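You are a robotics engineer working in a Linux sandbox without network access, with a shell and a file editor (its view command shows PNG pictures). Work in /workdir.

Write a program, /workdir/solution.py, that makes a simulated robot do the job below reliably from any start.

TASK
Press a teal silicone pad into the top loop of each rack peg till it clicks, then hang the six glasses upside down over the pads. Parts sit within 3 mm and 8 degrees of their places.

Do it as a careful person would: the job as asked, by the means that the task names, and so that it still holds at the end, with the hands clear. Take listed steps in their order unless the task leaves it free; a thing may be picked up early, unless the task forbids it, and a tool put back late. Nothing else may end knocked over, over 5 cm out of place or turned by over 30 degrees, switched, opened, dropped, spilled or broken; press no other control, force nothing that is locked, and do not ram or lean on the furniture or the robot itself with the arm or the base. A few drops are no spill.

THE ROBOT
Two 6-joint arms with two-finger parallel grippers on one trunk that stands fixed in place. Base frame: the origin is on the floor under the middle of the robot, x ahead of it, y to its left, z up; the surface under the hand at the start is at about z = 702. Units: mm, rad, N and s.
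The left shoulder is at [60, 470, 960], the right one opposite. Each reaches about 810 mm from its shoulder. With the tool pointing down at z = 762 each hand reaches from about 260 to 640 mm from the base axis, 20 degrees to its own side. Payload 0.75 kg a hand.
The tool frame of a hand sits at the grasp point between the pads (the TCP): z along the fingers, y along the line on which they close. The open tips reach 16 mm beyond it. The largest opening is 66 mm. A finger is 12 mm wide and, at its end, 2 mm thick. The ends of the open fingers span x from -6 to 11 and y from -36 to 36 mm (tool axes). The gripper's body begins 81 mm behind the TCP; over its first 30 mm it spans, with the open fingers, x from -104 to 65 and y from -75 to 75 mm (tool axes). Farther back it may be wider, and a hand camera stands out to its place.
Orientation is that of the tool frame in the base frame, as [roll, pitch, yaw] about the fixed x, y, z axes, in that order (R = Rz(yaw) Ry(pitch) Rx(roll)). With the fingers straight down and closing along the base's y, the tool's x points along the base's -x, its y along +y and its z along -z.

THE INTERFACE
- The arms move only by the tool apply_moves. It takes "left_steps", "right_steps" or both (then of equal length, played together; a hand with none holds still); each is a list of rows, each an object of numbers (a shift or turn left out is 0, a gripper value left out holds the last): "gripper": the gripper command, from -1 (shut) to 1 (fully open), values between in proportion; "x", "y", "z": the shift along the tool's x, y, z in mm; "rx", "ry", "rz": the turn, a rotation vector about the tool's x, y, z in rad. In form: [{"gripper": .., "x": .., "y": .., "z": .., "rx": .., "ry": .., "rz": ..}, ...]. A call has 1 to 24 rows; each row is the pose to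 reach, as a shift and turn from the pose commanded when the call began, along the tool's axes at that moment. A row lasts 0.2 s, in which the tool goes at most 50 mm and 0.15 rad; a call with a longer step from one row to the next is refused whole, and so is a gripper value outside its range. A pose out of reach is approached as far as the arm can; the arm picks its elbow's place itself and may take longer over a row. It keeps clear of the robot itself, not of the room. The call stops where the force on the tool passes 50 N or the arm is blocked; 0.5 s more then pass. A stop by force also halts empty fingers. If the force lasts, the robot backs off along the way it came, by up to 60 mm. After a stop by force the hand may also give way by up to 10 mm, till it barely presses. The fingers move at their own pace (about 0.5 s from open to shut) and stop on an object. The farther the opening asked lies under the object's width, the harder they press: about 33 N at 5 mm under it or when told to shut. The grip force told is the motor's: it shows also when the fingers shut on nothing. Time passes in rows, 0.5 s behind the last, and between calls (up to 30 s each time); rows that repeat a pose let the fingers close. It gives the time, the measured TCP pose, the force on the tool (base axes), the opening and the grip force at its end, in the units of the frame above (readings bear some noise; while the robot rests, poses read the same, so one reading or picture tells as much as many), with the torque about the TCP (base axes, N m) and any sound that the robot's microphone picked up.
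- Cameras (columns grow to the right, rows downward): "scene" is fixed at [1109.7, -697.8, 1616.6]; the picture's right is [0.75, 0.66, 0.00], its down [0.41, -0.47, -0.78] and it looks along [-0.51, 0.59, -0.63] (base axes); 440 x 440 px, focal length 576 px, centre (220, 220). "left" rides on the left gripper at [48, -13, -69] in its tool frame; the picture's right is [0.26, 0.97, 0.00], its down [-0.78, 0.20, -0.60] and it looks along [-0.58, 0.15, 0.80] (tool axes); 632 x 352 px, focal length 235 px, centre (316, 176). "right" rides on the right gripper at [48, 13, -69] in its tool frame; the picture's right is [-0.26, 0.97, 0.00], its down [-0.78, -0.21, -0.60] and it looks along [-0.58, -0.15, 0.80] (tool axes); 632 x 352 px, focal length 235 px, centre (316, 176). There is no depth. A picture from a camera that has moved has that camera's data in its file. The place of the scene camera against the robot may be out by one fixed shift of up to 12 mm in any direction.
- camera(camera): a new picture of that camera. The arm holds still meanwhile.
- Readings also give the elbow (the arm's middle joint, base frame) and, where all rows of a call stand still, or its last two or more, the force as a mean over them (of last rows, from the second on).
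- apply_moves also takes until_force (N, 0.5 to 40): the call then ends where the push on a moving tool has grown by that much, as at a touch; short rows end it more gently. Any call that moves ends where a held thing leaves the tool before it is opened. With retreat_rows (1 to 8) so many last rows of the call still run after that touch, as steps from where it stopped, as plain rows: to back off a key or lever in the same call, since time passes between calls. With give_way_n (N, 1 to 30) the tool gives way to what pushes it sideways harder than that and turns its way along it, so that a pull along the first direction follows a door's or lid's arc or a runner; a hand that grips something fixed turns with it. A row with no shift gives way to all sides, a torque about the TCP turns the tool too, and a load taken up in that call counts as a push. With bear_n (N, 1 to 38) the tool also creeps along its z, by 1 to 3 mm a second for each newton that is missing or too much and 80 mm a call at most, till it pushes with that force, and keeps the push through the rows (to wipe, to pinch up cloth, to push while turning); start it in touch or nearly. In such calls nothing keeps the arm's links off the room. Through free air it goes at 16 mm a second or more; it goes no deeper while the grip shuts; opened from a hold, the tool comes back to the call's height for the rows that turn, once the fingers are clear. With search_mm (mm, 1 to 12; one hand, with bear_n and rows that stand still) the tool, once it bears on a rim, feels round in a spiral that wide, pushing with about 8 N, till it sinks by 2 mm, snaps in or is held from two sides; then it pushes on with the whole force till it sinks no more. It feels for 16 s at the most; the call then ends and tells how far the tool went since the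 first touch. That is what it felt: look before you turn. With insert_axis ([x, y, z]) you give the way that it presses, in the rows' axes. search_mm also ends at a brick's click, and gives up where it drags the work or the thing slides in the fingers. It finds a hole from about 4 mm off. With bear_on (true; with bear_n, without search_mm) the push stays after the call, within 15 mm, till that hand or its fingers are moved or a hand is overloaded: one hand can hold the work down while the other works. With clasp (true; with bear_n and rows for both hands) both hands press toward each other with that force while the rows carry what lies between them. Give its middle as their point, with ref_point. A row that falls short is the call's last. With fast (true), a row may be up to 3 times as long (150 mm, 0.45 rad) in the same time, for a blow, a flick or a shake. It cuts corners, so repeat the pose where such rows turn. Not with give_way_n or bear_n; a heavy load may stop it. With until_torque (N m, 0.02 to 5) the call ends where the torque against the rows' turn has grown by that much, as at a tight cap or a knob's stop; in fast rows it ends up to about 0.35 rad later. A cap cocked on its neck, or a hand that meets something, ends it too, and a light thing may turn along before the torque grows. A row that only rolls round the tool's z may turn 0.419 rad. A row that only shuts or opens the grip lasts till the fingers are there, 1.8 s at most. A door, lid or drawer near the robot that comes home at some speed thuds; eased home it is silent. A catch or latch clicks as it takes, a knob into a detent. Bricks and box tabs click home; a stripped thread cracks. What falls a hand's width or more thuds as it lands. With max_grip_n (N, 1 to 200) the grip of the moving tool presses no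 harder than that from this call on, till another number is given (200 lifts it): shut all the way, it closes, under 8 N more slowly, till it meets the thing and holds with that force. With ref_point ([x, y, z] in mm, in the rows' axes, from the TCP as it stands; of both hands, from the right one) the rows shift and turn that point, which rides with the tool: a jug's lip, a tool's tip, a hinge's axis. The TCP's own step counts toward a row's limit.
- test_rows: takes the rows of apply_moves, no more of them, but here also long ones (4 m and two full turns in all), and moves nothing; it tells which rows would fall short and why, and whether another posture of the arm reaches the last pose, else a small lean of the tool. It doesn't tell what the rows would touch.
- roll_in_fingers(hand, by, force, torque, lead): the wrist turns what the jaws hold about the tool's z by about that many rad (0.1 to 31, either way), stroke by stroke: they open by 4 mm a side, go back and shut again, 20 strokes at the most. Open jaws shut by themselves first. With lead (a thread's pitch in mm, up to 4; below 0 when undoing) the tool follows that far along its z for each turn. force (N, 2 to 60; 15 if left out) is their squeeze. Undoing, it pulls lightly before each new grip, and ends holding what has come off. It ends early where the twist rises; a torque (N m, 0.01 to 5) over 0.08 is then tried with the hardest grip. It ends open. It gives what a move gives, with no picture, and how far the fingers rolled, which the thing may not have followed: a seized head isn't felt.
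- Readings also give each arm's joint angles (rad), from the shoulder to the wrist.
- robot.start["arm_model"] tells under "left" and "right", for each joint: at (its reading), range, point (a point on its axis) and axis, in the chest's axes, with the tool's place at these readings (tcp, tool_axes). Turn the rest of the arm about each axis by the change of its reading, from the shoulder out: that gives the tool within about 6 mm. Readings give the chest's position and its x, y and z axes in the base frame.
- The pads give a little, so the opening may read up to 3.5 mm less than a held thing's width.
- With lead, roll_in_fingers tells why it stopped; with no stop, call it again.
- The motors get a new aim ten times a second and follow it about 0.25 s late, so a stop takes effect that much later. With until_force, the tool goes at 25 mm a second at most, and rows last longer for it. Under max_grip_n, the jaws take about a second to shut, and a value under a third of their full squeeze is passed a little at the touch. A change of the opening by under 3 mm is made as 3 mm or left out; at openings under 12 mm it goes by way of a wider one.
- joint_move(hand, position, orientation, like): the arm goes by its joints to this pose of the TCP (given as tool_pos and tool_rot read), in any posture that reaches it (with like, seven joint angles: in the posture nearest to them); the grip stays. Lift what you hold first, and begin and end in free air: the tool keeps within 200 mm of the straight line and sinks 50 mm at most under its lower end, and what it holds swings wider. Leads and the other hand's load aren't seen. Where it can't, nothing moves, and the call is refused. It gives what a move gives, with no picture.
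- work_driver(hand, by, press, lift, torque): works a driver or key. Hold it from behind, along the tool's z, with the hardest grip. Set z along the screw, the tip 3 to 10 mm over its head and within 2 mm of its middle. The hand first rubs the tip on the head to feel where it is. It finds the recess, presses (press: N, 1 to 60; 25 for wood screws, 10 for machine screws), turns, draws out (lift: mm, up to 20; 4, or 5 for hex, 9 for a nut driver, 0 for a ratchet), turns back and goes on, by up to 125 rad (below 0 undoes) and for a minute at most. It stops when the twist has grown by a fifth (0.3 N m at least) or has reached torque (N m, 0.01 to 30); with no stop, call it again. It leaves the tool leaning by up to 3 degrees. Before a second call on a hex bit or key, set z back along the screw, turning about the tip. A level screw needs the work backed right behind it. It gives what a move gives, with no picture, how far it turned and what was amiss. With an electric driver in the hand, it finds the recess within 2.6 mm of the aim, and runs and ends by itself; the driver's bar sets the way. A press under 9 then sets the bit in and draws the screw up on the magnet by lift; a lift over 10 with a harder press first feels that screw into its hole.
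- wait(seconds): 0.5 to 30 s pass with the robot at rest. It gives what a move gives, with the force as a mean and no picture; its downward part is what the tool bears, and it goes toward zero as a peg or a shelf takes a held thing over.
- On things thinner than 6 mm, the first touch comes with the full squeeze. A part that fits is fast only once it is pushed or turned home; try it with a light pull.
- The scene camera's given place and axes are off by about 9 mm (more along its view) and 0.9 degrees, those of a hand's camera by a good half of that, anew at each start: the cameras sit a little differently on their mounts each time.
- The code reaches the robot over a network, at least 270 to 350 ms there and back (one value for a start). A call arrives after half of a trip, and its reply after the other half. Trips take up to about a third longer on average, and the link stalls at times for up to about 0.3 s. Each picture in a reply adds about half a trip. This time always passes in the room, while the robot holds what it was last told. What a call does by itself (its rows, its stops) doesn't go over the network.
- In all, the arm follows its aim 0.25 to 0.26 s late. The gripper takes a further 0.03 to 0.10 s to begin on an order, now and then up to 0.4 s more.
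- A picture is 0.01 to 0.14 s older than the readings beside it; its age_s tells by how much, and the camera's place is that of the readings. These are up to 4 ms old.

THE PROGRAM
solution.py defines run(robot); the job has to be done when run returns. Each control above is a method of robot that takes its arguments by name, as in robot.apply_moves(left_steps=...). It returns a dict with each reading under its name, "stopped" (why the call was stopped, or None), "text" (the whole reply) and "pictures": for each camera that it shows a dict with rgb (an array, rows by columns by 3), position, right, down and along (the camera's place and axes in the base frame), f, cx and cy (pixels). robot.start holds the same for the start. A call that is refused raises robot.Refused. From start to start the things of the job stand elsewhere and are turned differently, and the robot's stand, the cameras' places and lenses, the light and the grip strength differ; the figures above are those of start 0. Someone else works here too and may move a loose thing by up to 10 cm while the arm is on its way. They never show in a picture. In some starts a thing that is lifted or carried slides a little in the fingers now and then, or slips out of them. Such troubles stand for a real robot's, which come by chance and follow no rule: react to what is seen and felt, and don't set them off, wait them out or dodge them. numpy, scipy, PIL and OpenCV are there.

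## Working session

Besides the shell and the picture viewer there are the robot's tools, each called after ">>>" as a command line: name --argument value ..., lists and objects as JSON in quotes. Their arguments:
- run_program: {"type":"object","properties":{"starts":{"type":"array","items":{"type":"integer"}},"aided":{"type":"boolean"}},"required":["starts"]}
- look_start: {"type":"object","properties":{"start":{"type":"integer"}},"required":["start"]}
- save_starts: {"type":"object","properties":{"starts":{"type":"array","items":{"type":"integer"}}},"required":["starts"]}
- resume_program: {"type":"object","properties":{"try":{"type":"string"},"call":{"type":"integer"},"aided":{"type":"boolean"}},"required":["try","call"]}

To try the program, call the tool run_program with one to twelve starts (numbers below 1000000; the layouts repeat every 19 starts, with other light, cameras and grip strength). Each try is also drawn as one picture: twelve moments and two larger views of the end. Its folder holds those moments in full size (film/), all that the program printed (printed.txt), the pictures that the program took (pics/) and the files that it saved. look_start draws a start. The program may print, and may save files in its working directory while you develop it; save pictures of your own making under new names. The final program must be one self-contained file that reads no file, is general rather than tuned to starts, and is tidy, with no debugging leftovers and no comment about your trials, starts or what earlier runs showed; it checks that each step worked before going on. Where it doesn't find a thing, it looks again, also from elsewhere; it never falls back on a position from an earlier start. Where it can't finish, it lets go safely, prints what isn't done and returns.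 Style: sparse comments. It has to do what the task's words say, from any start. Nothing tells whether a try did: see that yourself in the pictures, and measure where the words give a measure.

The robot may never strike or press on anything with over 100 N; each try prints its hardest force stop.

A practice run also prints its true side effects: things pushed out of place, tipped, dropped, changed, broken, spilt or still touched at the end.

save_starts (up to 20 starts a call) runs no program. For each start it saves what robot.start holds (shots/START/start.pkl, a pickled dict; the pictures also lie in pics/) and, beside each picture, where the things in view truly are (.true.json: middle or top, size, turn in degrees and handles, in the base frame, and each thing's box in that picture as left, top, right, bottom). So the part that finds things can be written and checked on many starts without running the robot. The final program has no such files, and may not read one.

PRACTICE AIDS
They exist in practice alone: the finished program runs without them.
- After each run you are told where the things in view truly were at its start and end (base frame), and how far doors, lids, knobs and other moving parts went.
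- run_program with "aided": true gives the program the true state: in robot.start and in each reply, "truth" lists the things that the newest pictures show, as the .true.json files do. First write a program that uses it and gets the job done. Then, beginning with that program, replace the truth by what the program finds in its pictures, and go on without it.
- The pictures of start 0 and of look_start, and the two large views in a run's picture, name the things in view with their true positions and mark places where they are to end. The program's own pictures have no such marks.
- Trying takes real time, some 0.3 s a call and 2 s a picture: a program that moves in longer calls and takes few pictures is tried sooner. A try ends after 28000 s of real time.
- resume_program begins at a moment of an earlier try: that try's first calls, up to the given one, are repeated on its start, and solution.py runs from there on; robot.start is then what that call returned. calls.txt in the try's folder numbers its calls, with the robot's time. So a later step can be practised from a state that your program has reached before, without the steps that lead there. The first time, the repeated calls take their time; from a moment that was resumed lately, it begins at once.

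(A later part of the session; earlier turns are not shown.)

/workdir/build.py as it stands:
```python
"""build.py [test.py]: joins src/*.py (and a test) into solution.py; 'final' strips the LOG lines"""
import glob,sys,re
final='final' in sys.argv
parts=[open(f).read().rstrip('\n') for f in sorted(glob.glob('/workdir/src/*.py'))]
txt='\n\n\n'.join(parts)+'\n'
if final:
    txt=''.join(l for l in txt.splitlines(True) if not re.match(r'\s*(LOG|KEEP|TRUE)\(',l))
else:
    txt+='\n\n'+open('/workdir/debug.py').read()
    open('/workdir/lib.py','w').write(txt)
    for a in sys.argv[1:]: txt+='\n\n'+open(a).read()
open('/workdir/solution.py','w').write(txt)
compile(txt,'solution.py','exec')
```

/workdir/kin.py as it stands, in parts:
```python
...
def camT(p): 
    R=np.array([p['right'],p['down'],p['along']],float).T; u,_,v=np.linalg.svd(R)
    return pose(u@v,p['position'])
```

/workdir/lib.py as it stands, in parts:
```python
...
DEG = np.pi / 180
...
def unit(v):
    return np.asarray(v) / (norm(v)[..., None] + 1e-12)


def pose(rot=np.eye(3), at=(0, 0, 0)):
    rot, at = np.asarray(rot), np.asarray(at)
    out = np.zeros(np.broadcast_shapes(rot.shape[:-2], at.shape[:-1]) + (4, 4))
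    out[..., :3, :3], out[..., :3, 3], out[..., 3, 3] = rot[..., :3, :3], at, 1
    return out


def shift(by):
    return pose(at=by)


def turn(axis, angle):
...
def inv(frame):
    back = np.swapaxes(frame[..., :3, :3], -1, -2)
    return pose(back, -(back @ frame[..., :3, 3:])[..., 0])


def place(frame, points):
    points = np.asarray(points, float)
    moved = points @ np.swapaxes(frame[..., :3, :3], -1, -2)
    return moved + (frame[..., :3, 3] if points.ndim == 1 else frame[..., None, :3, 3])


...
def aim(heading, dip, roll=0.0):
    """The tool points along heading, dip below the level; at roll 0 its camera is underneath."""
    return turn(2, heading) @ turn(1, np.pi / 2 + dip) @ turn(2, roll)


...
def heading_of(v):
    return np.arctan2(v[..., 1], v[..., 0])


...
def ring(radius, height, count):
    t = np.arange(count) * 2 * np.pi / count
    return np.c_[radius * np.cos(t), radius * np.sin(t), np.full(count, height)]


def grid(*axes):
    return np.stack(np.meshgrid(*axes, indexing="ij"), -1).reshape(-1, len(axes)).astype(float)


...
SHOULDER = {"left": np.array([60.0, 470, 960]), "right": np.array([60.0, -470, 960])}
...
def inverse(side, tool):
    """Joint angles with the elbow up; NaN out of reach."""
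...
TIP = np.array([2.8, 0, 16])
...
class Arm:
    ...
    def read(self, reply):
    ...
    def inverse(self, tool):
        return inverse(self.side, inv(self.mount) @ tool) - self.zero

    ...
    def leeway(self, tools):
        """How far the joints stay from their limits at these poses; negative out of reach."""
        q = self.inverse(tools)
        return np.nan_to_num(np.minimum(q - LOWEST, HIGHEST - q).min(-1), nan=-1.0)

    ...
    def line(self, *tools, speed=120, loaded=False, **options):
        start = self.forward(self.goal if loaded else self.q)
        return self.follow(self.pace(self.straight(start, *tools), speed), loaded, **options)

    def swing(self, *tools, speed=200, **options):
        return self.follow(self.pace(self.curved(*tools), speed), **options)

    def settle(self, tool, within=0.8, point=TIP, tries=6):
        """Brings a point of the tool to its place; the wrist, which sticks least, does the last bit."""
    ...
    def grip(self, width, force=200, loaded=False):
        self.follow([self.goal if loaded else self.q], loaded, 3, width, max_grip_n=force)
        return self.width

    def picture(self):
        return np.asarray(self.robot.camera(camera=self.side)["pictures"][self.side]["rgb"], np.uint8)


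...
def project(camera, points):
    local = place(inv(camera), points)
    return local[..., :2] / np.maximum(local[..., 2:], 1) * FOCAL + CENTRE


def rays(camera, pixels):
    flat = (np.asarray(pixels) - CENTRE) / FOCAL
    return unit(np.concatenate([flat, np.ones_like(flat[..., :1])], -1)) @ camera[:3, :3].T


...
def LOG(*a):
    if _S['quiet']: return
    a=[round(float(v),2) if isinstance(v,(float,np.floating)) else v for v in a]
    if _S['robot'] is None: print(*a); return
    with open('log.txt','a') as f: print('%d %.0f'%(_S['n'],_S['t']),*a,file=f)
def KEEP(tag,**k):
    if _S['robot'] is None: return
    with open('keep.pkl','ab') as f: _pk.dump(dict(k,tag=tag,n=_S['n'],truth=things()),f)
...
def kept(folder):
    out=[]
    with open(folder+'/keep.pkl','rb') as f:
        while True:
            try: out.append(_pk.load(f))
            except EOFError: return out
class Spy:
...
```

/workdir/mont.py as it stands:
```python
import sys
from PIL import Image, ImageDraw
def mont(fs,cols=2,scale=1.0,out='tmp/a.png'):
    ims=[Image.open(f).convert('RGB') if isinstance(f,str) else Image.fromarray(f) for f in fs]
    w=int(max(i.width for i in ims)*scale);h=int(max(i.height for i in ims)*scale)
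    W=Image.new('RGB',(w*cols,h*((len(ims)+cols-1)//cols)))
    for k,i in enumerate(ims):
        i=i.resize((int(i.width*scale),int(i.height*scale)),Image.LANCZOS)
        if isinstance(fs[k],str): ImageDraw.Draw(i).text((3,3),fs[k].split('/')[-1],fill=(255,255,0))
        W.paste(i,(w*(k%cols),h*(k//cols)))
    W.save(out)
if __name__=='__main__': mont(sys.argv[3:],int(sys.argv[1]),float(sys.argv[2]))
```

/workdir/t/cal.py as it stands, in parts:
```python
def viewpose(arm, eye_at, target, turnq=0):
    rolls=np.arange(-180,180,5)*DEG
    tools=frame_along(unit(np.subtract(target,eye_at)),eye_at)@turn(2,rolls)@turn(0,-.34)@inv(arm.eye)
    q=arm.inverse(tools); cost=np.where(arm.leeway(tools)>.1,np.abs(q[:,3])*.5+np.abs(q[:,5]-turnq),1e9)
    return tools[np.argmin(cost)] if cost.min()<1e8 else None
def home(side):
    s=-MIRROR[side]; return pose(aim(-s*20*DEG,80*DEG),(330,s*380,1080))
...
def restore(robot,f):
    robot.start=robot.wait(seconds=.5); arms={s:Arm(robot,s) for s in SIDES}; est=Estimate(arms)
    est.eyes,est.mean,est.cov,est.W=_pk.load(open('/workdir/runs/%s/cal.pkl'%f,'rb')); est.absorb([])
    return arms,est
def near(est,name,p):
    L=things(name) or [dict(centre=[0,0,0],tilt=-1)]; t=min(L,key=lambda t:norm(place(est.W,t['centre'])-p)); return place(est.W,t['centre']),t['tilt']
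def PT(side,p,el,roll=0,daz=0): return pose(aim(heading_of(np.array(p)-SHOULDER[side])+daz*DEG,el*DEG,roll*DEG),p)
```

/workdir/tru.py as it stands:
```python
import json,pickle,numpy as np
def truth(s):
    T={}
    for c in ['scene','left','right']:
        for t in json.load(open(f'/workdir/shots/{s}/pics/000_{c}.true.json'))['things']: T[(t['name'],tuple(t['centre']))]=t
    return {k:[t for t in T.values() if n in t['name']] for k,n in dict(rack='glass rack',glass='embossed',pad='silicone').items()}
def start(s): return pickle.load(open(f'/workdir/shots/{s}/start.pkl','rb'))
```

View /workdir/tmp/a.png

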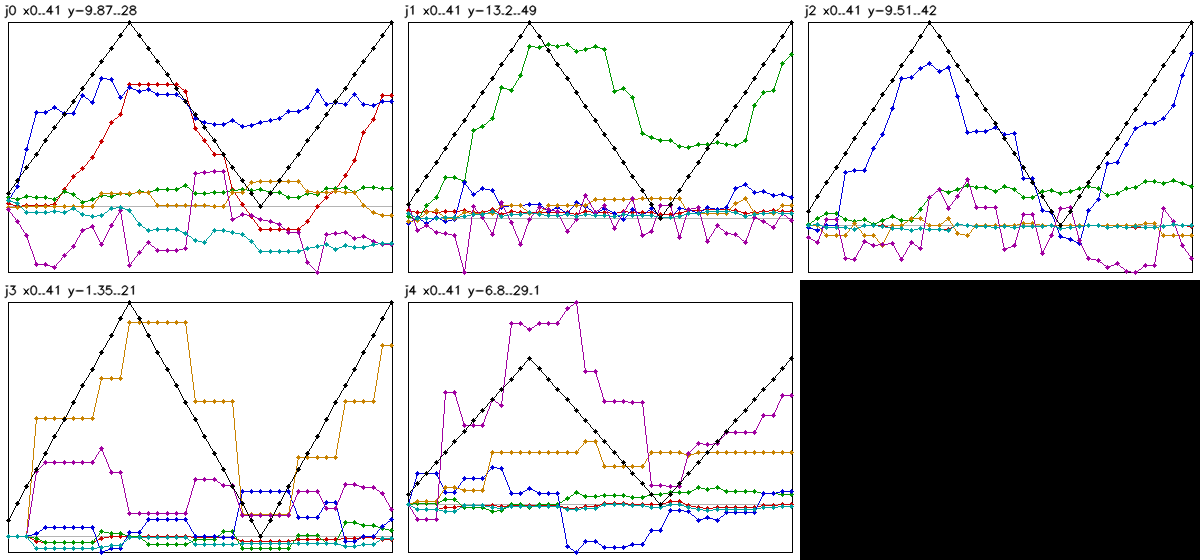

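```bash
cd /workdir && cat > t/e1.py <<'E'
def run(robot):
    robot=Spy(robot); arms,est=restore(robot,'025_start1'); a=arms['right']
    g=np.array([288.9,-166.5,764.5]); T=PT('right',g+52*Z,90)@shift(-TIP)
    rel=lambda: place(inv(T)@a.tool,TIP)-TIP-1.66*Z
    def G(w,f,n=4):
        kw=dict(max_grip_n=f) if f else {}
        r=robot.apply_moves(right_steps=[dict(gripper=2*w/66-1)]*n,**kw); a.read(r); LOG('cmd',w,f,'->',a.width,r['right_grip_force'],rel(),a.force); return r
    r=G(66,200); LOG(r['text'][-400:]); G(66,200,12); G(66,0,1); G(62,200); G(66,200); G(56,200); G(66,200); G(0,200); G(66,200); G(0,4); G(66,4); G(0,8); G(66,200); G(0,8); G(66,0); G(0,15); G(66,0); G(0,200);G(66,0); G(63,200); G(66,200)
    a.picture(); LOG(near(est,'embossed',g))
E
python build.py t/cal.py t/e1.py
```

```text
(no output)
```

>>> resume_program --try "026_start1" --call 177 --aided true

```text
start 1: the program ran to its end; ended at 365 s after 23 calls; force stops 0; side effects: none; picture: runs/028_start1/film.png
truly, at the start (base frame, mm): embossed glass middle [371.0, 392.0, 764.0], turned 136.0 degrees; embossed glass middle [561.0, 312.0, 764.0], turned 93.0 degrees; embossed glass middle [418.0, 177.0, 764.0], turned 144.0 degrees; embossed glass middle [552.0, 142.0, 764.0], turned 24.0 degrees; embossed glass middle [695.0, 306.0, 764.0], turned 107.0 degrees; embossed glass middle [699.0, 152.0, 764.0], turned 84.0 degrees; silicone pad middle [366.0, -76.0, 720.0], turned -110.0 degrees; silicone pad middle [368.0, -395.0, 720.0], turned 88.0 degrees; silicone pad middle [212.0, -242.0, 720.0], turned -22.0 degrees; silicone pad middle [454.0, -246.0, 720.0], turned 103.0 degrees; silicone pad middle [386.0, -332.0, 720.0], turned -69.0 degrees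; silicone pad middle [396.0, -205.0, 720.0], turned -6.0 degrees; glass rack middle [546.0, -65.0, 826.0], turned -91.0 degrees; drip tray middle [546.0, -65.0, 720.0], turned -91.0 degrees; folded paper middle [516.0, -364.0, 717.0], its own corners [[521.0, -301.0, 725.0], [505.0, -426.0, 712.0], [512.0, -427.0, 712.0], [526.0, -301.0, 725.0]], 100% lying open; folded paper middle [618.0, -305.0, 719.0], its own corners [[554.0, -357.0, 720.0], [652.0, -313.0, 712.0], [620.0, -271.0, 712.0], [551.0, -353.0, 720.0]], 100% lying open
truly, at the end (base frame, mm): embossed glass middle [299.0, -167.0, 764.0], turned -138.0 degrees; embossed glass middle [561.0, 312.0, 764.0], turned 93.0 degrees; embossed glass middle [418.0, 177.0, 764.0], turned 144.0 degrees; embossed glass middle [552.0, 142.0, 764.0], turned 24.0 degrees; embossed glass middle [695.0, 306.0, 764.0], turned 107.0 degrees; embossed glass middle [699.0, 152.0, 764.0], turned 84.0 degrees; silicone pad middle [366.0, -76.0, 720.0], turned -110.0 degrees; silicone pad middle [368.0, -395.0, 720.0], turned 88.0 degrees; silicone pad middle [212.0, -242.0, 720.0], turned -22.0 degrees; silicone pad middle [454.0, -246.0, 720.0], turned 103.0 degrees; silicone pad middle [386.0, -332.0, 720.0], turned -69.0 degrees; silicone pad middle [396.0, -205.0, 720.0], turned -6.0 degrees; glass rack middle [546.0, -65.0, 826.0], turned -91.0 degrees; drip tray middle [546.0, -65.0, 720.0], turned -91.0 degrees; folded paper middle [516.0, -364.0, 717.0], its own corners [[521.0, -301.0, 725.0], [505.0, -426.0, 712.0], [512.0, -427.0, 712.0], [526.0, -301.0, 725.0]], 100% lying open; folded paper middle [618.0, -305.0, 719.0], its own corners [[554.0, -357.0, 720.0], [652.0, -313.0, 712.0], [620.0, -271.0, 712.0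], [551.0, -353.0, 720.0]], 100% lying open
```

```bash
cd /workdir && D=$(ls -d runs/* | tail -1); cat $D/log.txt
```

```text
2 324 cmd 66 200 -> 64.3 4.7 [-0.03 -0.88  2.93] [-2.1 -3.3  1. ]
2 324  [-2.1, -3.3, 1.0]
right_mean force: [-2.27, -3.55, 1.45]
right_torque: [-0.08, -0.07, 0.0]
right_width: 64.3
right_grip_force: 4.7
right_joint angles: [0.935, 0.332, 0.0, 1.946, 0.005, 0.827, 0.037]
right_elbow: [151.0, -346.1, 1223.9]
right joints allow a turn about the tool's z of: [2.967, -2.967]
chest position: [0.1, -0.1, 960.1]
chest axes: [[1.0, 0.0, 0.0], [0.0, 1.0, 0.0], [0.0, 0.0, 1.0]]
3 328 cmd 66 200 -> 64.3 4.7 [-0.03 -0.88  2.93] [-2.3 -4.   1.3]
4 329 cmd 66 0 -> 64.3 3.4 [-0.03 -0.88  2.93] [-2.9 -3.7  1.5]
5 330 cmd 62 200 -> 64.1 12.1 [-0.03 -0.88  2.93] [-0.8 -1.3  0.8]
6 332 cmd 66 200 -> 66.0 0.1 [-0.57 -0.89  2.95] [-1.1 -1.3 -0.8]
7 334 cmd 56 200 -> 63.6 31.7 [-1.13 -0.75  2.88] [ 0.6 -0.2  0.5]
8 335 cmd 66 200 -> 66.0 0.0 [-0.67 -0.52  2.44] [-2.5 -4.2 -0.1]
9 337 cmd 0 200 -> 63.0 31.6 [-0.83 -0.56  2.45] [ 0.  -1.8  2.4]
10 339 cmd 66 200 -> 66.0 0.1 [-1.35 -0.53  2.47] [-0.3 -1.1 -0.3]
11 341 cmd 0 4 -> 62.2 4.7 [-2.9  -0.8   1.41] [1.2 0.6 2.8]
12 342 cmd 66 4 -> 66.0 0.0 [-2.86 -0.54  1.41] [-0.3 -0.6  0.1]
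13 344 cmd 0 8 -> 61.8 5.9 [-2.96 -0.49  1.12] [ 0.4 -0.7  3.3]
14 346 cmd 66 200 -> 65.8 0.0 [-2.98 -0.88  1.12] [-1.  -0.8  1.4]
15 348 cmd 0 8 -> 61.8 5.9 [-3.02 -0.58  1.12] [ 0.4 -2.5  4.6]
16 350 cmd 66 0 -> 65.8 0.0 [-2.98 -0.33  1.12] [0.1 0.1 1.8]
17 355 cmd 0 15 -> 0.0 2.2 [-3.99  1.48 -0.16] [0.6 0.2 0.9]
18 357 cmd 66 0 -> 65.9 0.1 [-3.75  1.27 -0.16] [-0.3 -0.7  0.9]
19 359 cmd 0 200 -> 0.0 25.6 [-3.46  2.3  -0.05] [-3.  -0.7  1.5]
20 361 cmd 66 0 -> 65.5 0.1 [-3.77  0.86 -0.06] [-0.7  0.2  1.5]
21 362 cmd 63 200 -> 65.5 0.0 [-3.77  0.86 -0.06] [ 0.3 -0.2  1.8]
22 364 cmd 66 200 -> 65.5 0.1 [-3.77  0.86 -0.06] [-0.5 -1.2  2.6]
23 364 (array([ 295.86, -169.65,  764.49]), 180)
```

```bash
cd /workdir && cat > t/e1.py <<'E'
def run(robot):
    robot=Spy(robot); arms,est=restore(robot,'025_start1'); a=arms['right']
    g=np.array([288.,-167.,764.5]); a.line(shift(60*Z)@a.tool)
    for el,t in ((115,48),(105,55)):
        P=np.array([-2-.362*t,0,18.5-t]); T=PT('right',g+52*Z,el)@shift(-P)
        rel=lambda: (place(a.tool,P)-g-52*Z)@turn(2,heading_of(g-SHOULDER['right']))[:3,:3]
        a.swing(shift(60*Z)@T); a.settle(shift(60*Z)@T,1.2); a.line(shift(6*Z)@T,speed=30); a.settle(shift(6*Z)@T,1.,P); a.picture(); LOG('above',rel(),a.force)
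        a.line(shift(-30*Z)@T,speed=8,until_force=4); LOG('touch',rel(),a.force,a.width); a.picture()
        a.line(shift(3*Z)@a.tool,speed=10); LOG('up',rel(),a.force)
        LOG('w',a.grip(0),rel()); a.line(shift(30*Z)@a.tool,speed=40)
        for i in range(3):
            a.picture(); c,tl=near(est,'embossed',g); LOG('held',a.width,place(inv(a.tool),c),tl,rel())
            for s in (1,-1): a.line(shift([0,60*s,40*s])@a.tool,speed=150)
            a.read(robot.wait(seconds=10))
        a.line(shift(-30*Z)@T,speed=10,until_force=4); a.grip(66); a.line(shift(70*Z)@a.tool,speed=40); a.picture(); g,tl=near(est,'embossed',g); LOG(g,tl)
E
python build.py t/cal.py t/e1.py
```

```text
(no output)
```

>>> resume_program --try "025_start1" --call 154 --aided true

```text
start 1: the program ran to its end; ended at 434 s after 56 calls; force stops 0; side effects: none; picture: runs/029_start1/film.png
truly, at the start (base frame, mm): embossed glass middle [371.0, 392.0, 764.0], turned 136.0 degrees; embossed glass middle [561.0, 312.0, 764.0], turned 93.0 degrees; embossed glass middle [418.0, 177.0, 764.0], turned 144.0 degrees; embossed glass middle [552.0, 142.0, 764.0], turned 24.0 degrees; embossed glass middle [695.0, 306.0, 764.0], turned 107.0 degrees; embossed glass middle [699.0, 152.0, 764.0], turned 84.0 degrees; silicone pad middle [366.0, -76.0, 720.0], turned -110.0 degrees; silicone pad middle [368.0, -395.0, 720.0], turned 88.0 degrees; silicone pad middle [212.0, -242.0, 720.0], turned -22.0 degrees; silicone pad middle [454.0, -246.0, 720.0], turned 103.0 degrees; silicone pad middle [386.0, -332.0, 720.0], turned -69.0 degrees; silicone pad middle [396.0, -205.0, 720.0], turned -6.0 degrees; glass rack middle [546.0, -65.0, 826.0], turned -91.0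 degrees; drip tray middle [546.0, -65.0, 720.0], turned -91.0 degrees; folded paper middle [516.0, -364.0, 717.0], its own corners [[521.0, -301.0, 725.0], [505.0, -426.0, 712.0], [512.0, -427.0, 712.0], [526.0, -301.0, 725.0]], 100% lying open; folded paper middle [618.0, -305.0, 719.0], its own corners [[554.0, -357.0, 720.0], [652.0, -313.0, 712.0], [620.0, -271.0, 712.0], [551.0, -353.0, 720.0]], 100% lying open
truly, at the end (base frame, mm):
```

```bash
cd /workdir && D=$(ls -d runs/* | tail -1); cut -c1-150 $D/log.txt; python mont.py 2 1.0 $(ls $D/pics/*right.png | tail -12 | sed -n '1p;2p;5p;8p')
```

```text
9 291 above [ 0.69 -0.24  6.02] [-3.3 -3.2  0.2]
11 299 touch [ -1.93  -0.37 -30.93] [-0.9 -2.4  3.5] 66.0
13 302 up [ -2.97  -0.15 -30.07] [ 3.3  3.1 -3.9]
14 303 w 64.7 [ -3.25  -0.25 -29.9 ]
16 306 held 64.7 [-31.93   0.28 -11.72] 180 [-1.89 -0.13 -2.55]
20 322 held 64.7 [-32.11   0.17 -11.12] 180 [-2.48  0.78 -0.95]
24 337 held 64.7 [-31.93   0.26 -11.33] 180 [-1.84 -0.1  -1.22]
28 355   ! stopped in row 5 (right hand): the force on the tool changed by as much as was asked; the commanded pose now lies on the row's line, as far
31 360 [ 283.81 -172.44  764.49] 180
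35 367 above [0.64 0.14 5.46] [0.1 1.8 2.7]
36 372   ! stopped in row 15 (right hand): the force on the tool changed by as much as was asked; the commanded pose now lies on the row's line, as fa
36 372 touch [ -3.23   0.23 -16.6 ] [-0.1  0.  -0.9] 66.0
38 374 up [ -2.68   0.34 -11.57] [ 4.2  6.  -3.4]
39 376 w 62.2 [ -2.64   0.08 -11.47]
41 379 held 62.2 [-35.7    0.53   1.64] 180 [-5.05  0.45 15.44]
45 394 held 62.2 [-34.97  -0.38   2.26] 179 [-6.72  0.36 12.87]
49 410 held 62.2 [-35.01   0.65   1.98] 179 [-8.22  1.02 14.6 ]
53 428   ! stopped in row 5 (right hand): the force on the tool changed by as much as was asked; the commanded pose now lies on the row's line, as far
56 433 [-0.19  2.51  0.49] -1
```

View /workdir/tmp/a.png

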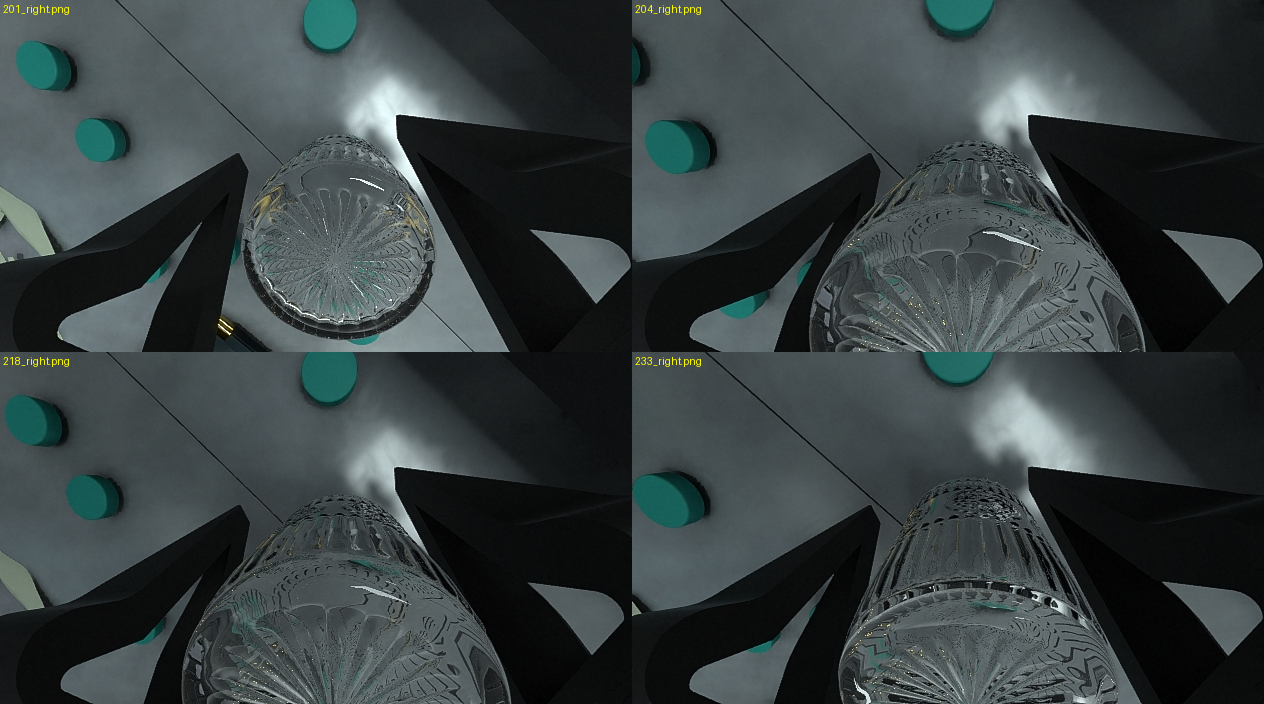

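```bash
cd /workdir && cat > t/e1.py <<'E'
def run(robot):
    robot=Spy(robot); arms,est=restore(robot,'025_start1'); a=arms['right']
    g=np.array([288.,-167.,764.5]); a.line(shift(80*Z)@a.tool)
    def shot(tag): rgb=a.picture(); KEEP(tag,rgb=rgb,camera=a.camera,W=est.W,table=est.table)
    for p,el,daz in (((400,-290,900),60,110),((385,-265,800),50,115),((385,-265,745),50,115)):
        T=pose(aim(135*DEG,el*DEG,0),p); LOG(a.leeway(T),a.inverse(T)); a.swing(T,speed=100); shot('side')
    a.line(shift(200*Z)@a.tool); a.swing(home('right'))
    a=arms['left']; g=np.array([418,172,816.])
    for d in ((0,0,200),(-30,50,150),(-60,100,110),(-100,140,60)):
        a.swing(viewpose(a,g+d,g-20*Z)); shot('top')
E
python build.py t/cal.py t/e1.py
```

```text
(no output)
```

>>> resume_program --try "025_start1" --call 154 --aided true

```text
start 1: the program ran to its end; ended at 319 s after 19 calls; force stops 0; side effects: none; picture: runs/030_start1/film.png
truly, at the start (base frame, mm): embossed glass middle [371.0, 392.0, 764.0], turned 136.0 degrees; embossed glass middle [561.0, 312.0, 764.0], turned 93.0 degrees; embossed glass middle [418.0, 177.0, 764.0], turned 144.0 degrees; embossed glass middle [552.0, 142.0, 764.0], turned 24.0 degrees; embossed glass middle [695.0, 306.0, 764.0], turned 107.0 degrees; embossed glass middle [699.0, 152.0, 764.0], turned 84.0 degrees; silicone pad middle [366.0, -76.0, 720.0], turned -110.0 degrees; silicone pad middle [368.0, -395.0, 720.0], turned 88.0 degrees; silicone pad middle [212.0, -242.0, 720.0], turned -22.0 degrees; silicone pad middle [454.0, -246.0, 720.0], turned 103.0 degrees; silicone pad middle [386.0, -332.0, 720.0], turned -69.0 degrees; silicone pad middle [396.0, -205.0, 720.0], turned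 -6.0 degrees; glass rack middle [546.0, -65.0, 826.0], turned -91.0 degrees; drip tray middle [546.0, -65.0, 720.0], turned -91.0 degrees; folded paper middle [516.0, -364.0, 717.0], its own corners [[521.0, -301.0, 725.0], [505.0, -426.0, 712.0], [512.0, -427.0, 712.0], [526.0, -301.0, 725.0]], 100% lying open; folded paper middle [618.0, -305.0, 719.0], its own corners [[554.0, -357.0, 720.0], [652.0, -313.0, 712.0], [620.0, -271.0, 712.0], [551.0, -353.0, 720.0]], 100% lying open
truly, at the end (base frame, mm): embossed glass middle [292.0, -164.0, 764.0], turned -136.0 degrees; embossed glass middle [561.0, 312.0, 764.0], turned 93.0 degrees; embossed glass middle [418.0, 177.0, 764.0], turned 144.0 degrees; embossed glass middle [552.0, 142.0, 764.0], turned 24.0 degrees; embossed glass middle [695.0, 306.0, 764.0], turned 107.0 degrees; embossed glass middle [699.0, 152.0, 764.0], turned 84.0 degrees; silicone pad middle [366.0, -76.0, 720.0], turned -110.0 degrees; silicone pad middle [368.0, -395.0, 720.0], turned 88.0 degrees; silicone pad middle [212.0, -242.0, 720.0], turned -22.0 degrees; silicone pad middle [454.0, -246.0, 720.0], turned 103.0 degrees; silicone pad middle [386.0, -332.0, 720.0], turned -69.0 degrees; silicone pad middle [396.0, -205.0, 720.0], turned -6.0 degrees; glass rack middle [546.0, -65.0, 826.0], turned -91.0 degrees; drip tray middle [546.0, -65.0, 720.0], turned -91.0 degrees; folded paper middle [516.0, -364.0, 717.0], its own corners [[521.0, -301.0, 725.0], [505.0, -426.0, 712.0], [512.0, -427.0, 712.0], [526.0, -301.0, 725.0]], 100% lying open; tea box flap middle [743.0, -377.0, 1001.0], turned to 127.9 degrees (shut 0.0, open 160.0)
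truly, parts that move: tea box flap turns from 0 (shut) to 160 (open) degrees: 127.9 at the start, 127.9 to 127.9 on the way, 127.9 at the end
```

```bash
cd /workdir && D=$(ls -d runs/* | tail -1); cut -c1-150 $D/log.txt; python - <<E
from lib import *
from mont import mont
K=kept('$D'); mont([k['rgb'] for k in K[1:]],2)
E
```

```text
2 280 0.82 [ 0.27  0.36  1.72  0.46  1.33 -2.23]
5 288 0.61 [ 0.28  0.61  1.76  0.64  1.19 -2.42]
7 291 0.47 [ 0.28  0.75  1.74  0.67  1.1  -2.49]
```

View /workdir/tmp/a.png

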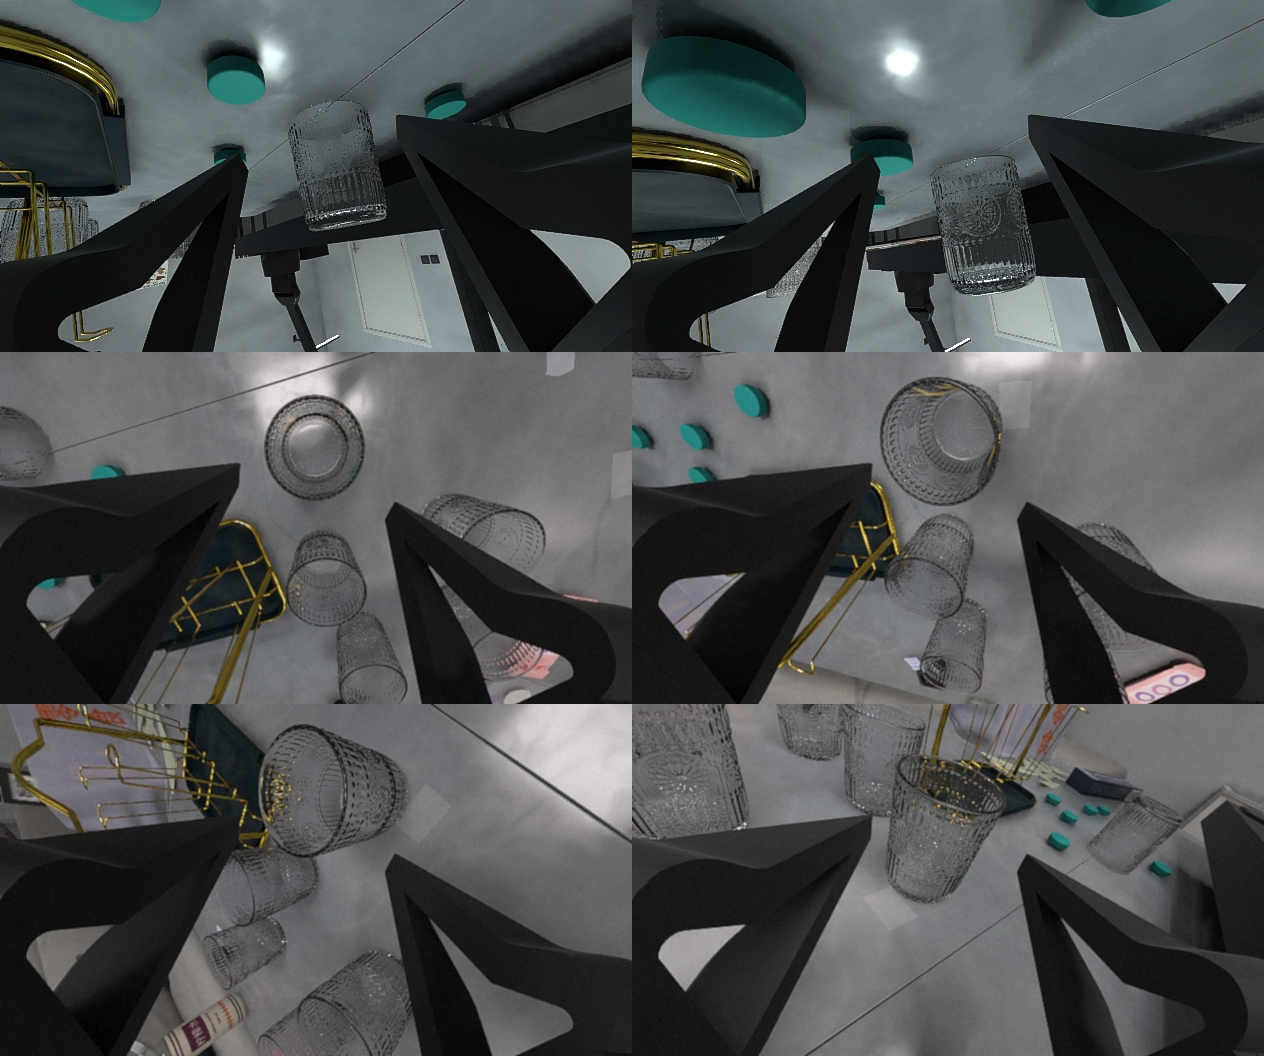

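```bash
cd /workdir && cat >> debug.py <<'E'
def draw(rgb,uv,box=None,k=2,gamma=.7,r=1.):
    x0,y0,x1,y1=box or (0,0,rgb.shape[1],rgb.shape[0])
    im=cv2.warpAffine((255*(rgb/255.)**gamma).astype(np.uint8),np.array([[k,0,(.5-x0)*k-.5],[0,k,(.5-y0)*k-.5]],float),(int((x1-x0)*k),int((y1-y0)*k)),flags=cv2.INTER_CUBIC)
    for U,c in zip(uv if isinstance(uv,list) else [uv],((255,0,0),(0,255,0),(0,120,255),(255,255,0))):
        for u in U.reshape(-1,2): cv2.circle(im,tuple(np.round(((u-[x0,y0]+.5)*k-.5)*16).clip(-99999,99999).astype(int).tolist()),int(16*r),c,-1,cv2.LINE_AA,4)
    return im
E
python build.py && python - <<E
from lib import *
from mont import mont
K=kept('runs/030_start1'); o=[]
for k in K[1:3]:
    C=k['camera']; g=np.array([288.,-167.,k['table']]); s=unit(np.cross(g-C[:3,3],Z))
    P=[g+(104-d)*Z+sg*s*r*1.02 for sg in (-1,1) for d,r in [(d,34.25+.07*d) for d in range(10,105,6)]]
    o.append(draw(k['rgb'],[project(C,np.vstack(P+[g+ring(41.5,0,40)])),project(C,g+ring(29.5,104,40)),project(C,g+ring(34,97,40))],(280,90,410,300),3))
k=K[1];C=k['camera']; L=[place(k['W'],t['centre']) for t in k['truth'] if 'pad' in t['name']]
o.append(draw(k['rgb'],[project(C,np.vstack([p+ring(r,h,30) for p in L])) for r,h in ((17,8),(17,-3.5),(13.5,-8))],(195,30,275,120),6))
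mont(o,3)
for k,uv in ((K[1],[(470,110),(632,57),(248,232),(480,190)]),(K[2],[(410,150),(632,110),(235,250),(400,250)])): print(k['camera'][:3,3],rays(k['camera'],np.array(uv,float)))
E
```

```text
[ 433.48 -331.69  819.38] [[-0.9   0.28 -0.33]
 [-0.95 -0.06 -0.29]
 [-0.31  0.95 -0.06]
 [-0.94  0.34 -0.06]]
[ 436.71 -330.84  767.42] [[-0.83  0.49 -0.27]
 [-0.98 -0.02 -0.18]
 [-0.27  0.96  0.  ]
 [-0.78  0.61  0.1 ]]
```

View /workdir/tmp/a.png

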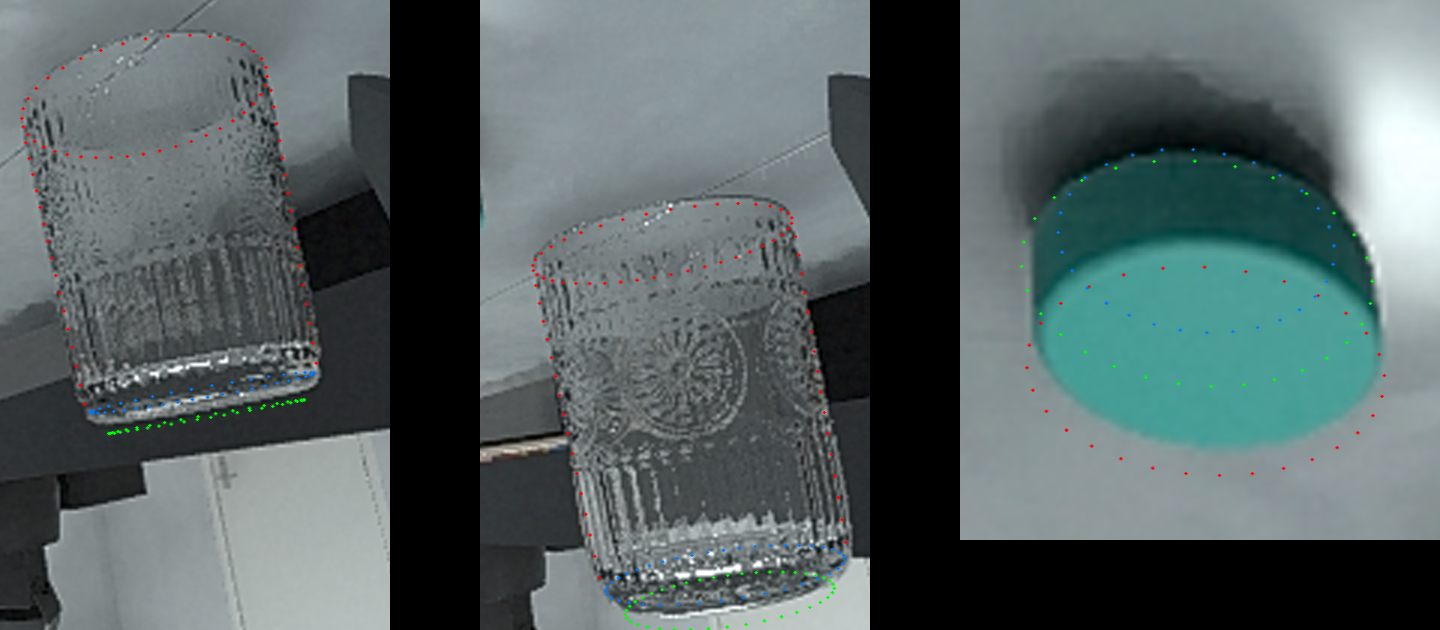

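```bash
cd /workdir && python - <<E
from lib import *
from mont import mont
from tru import start
from kin import camT
o=[]
for s in (2,4,6,17):
    p=start(s)['pictures']['scene']; C=camT(p)
    def pr(P): l=place(inv(C),P); return l[:,:2]/l[:,2:]*p['f']+219.5
    o.append(draw(p['rgb'],[pr(grid([x],np.arange(-600,601,20),[z])) for x,z in ((180,830),(180,705))],k=1.4))
mont(o,2,out='tmp/b.png')
E
```

```text
(no output)
```

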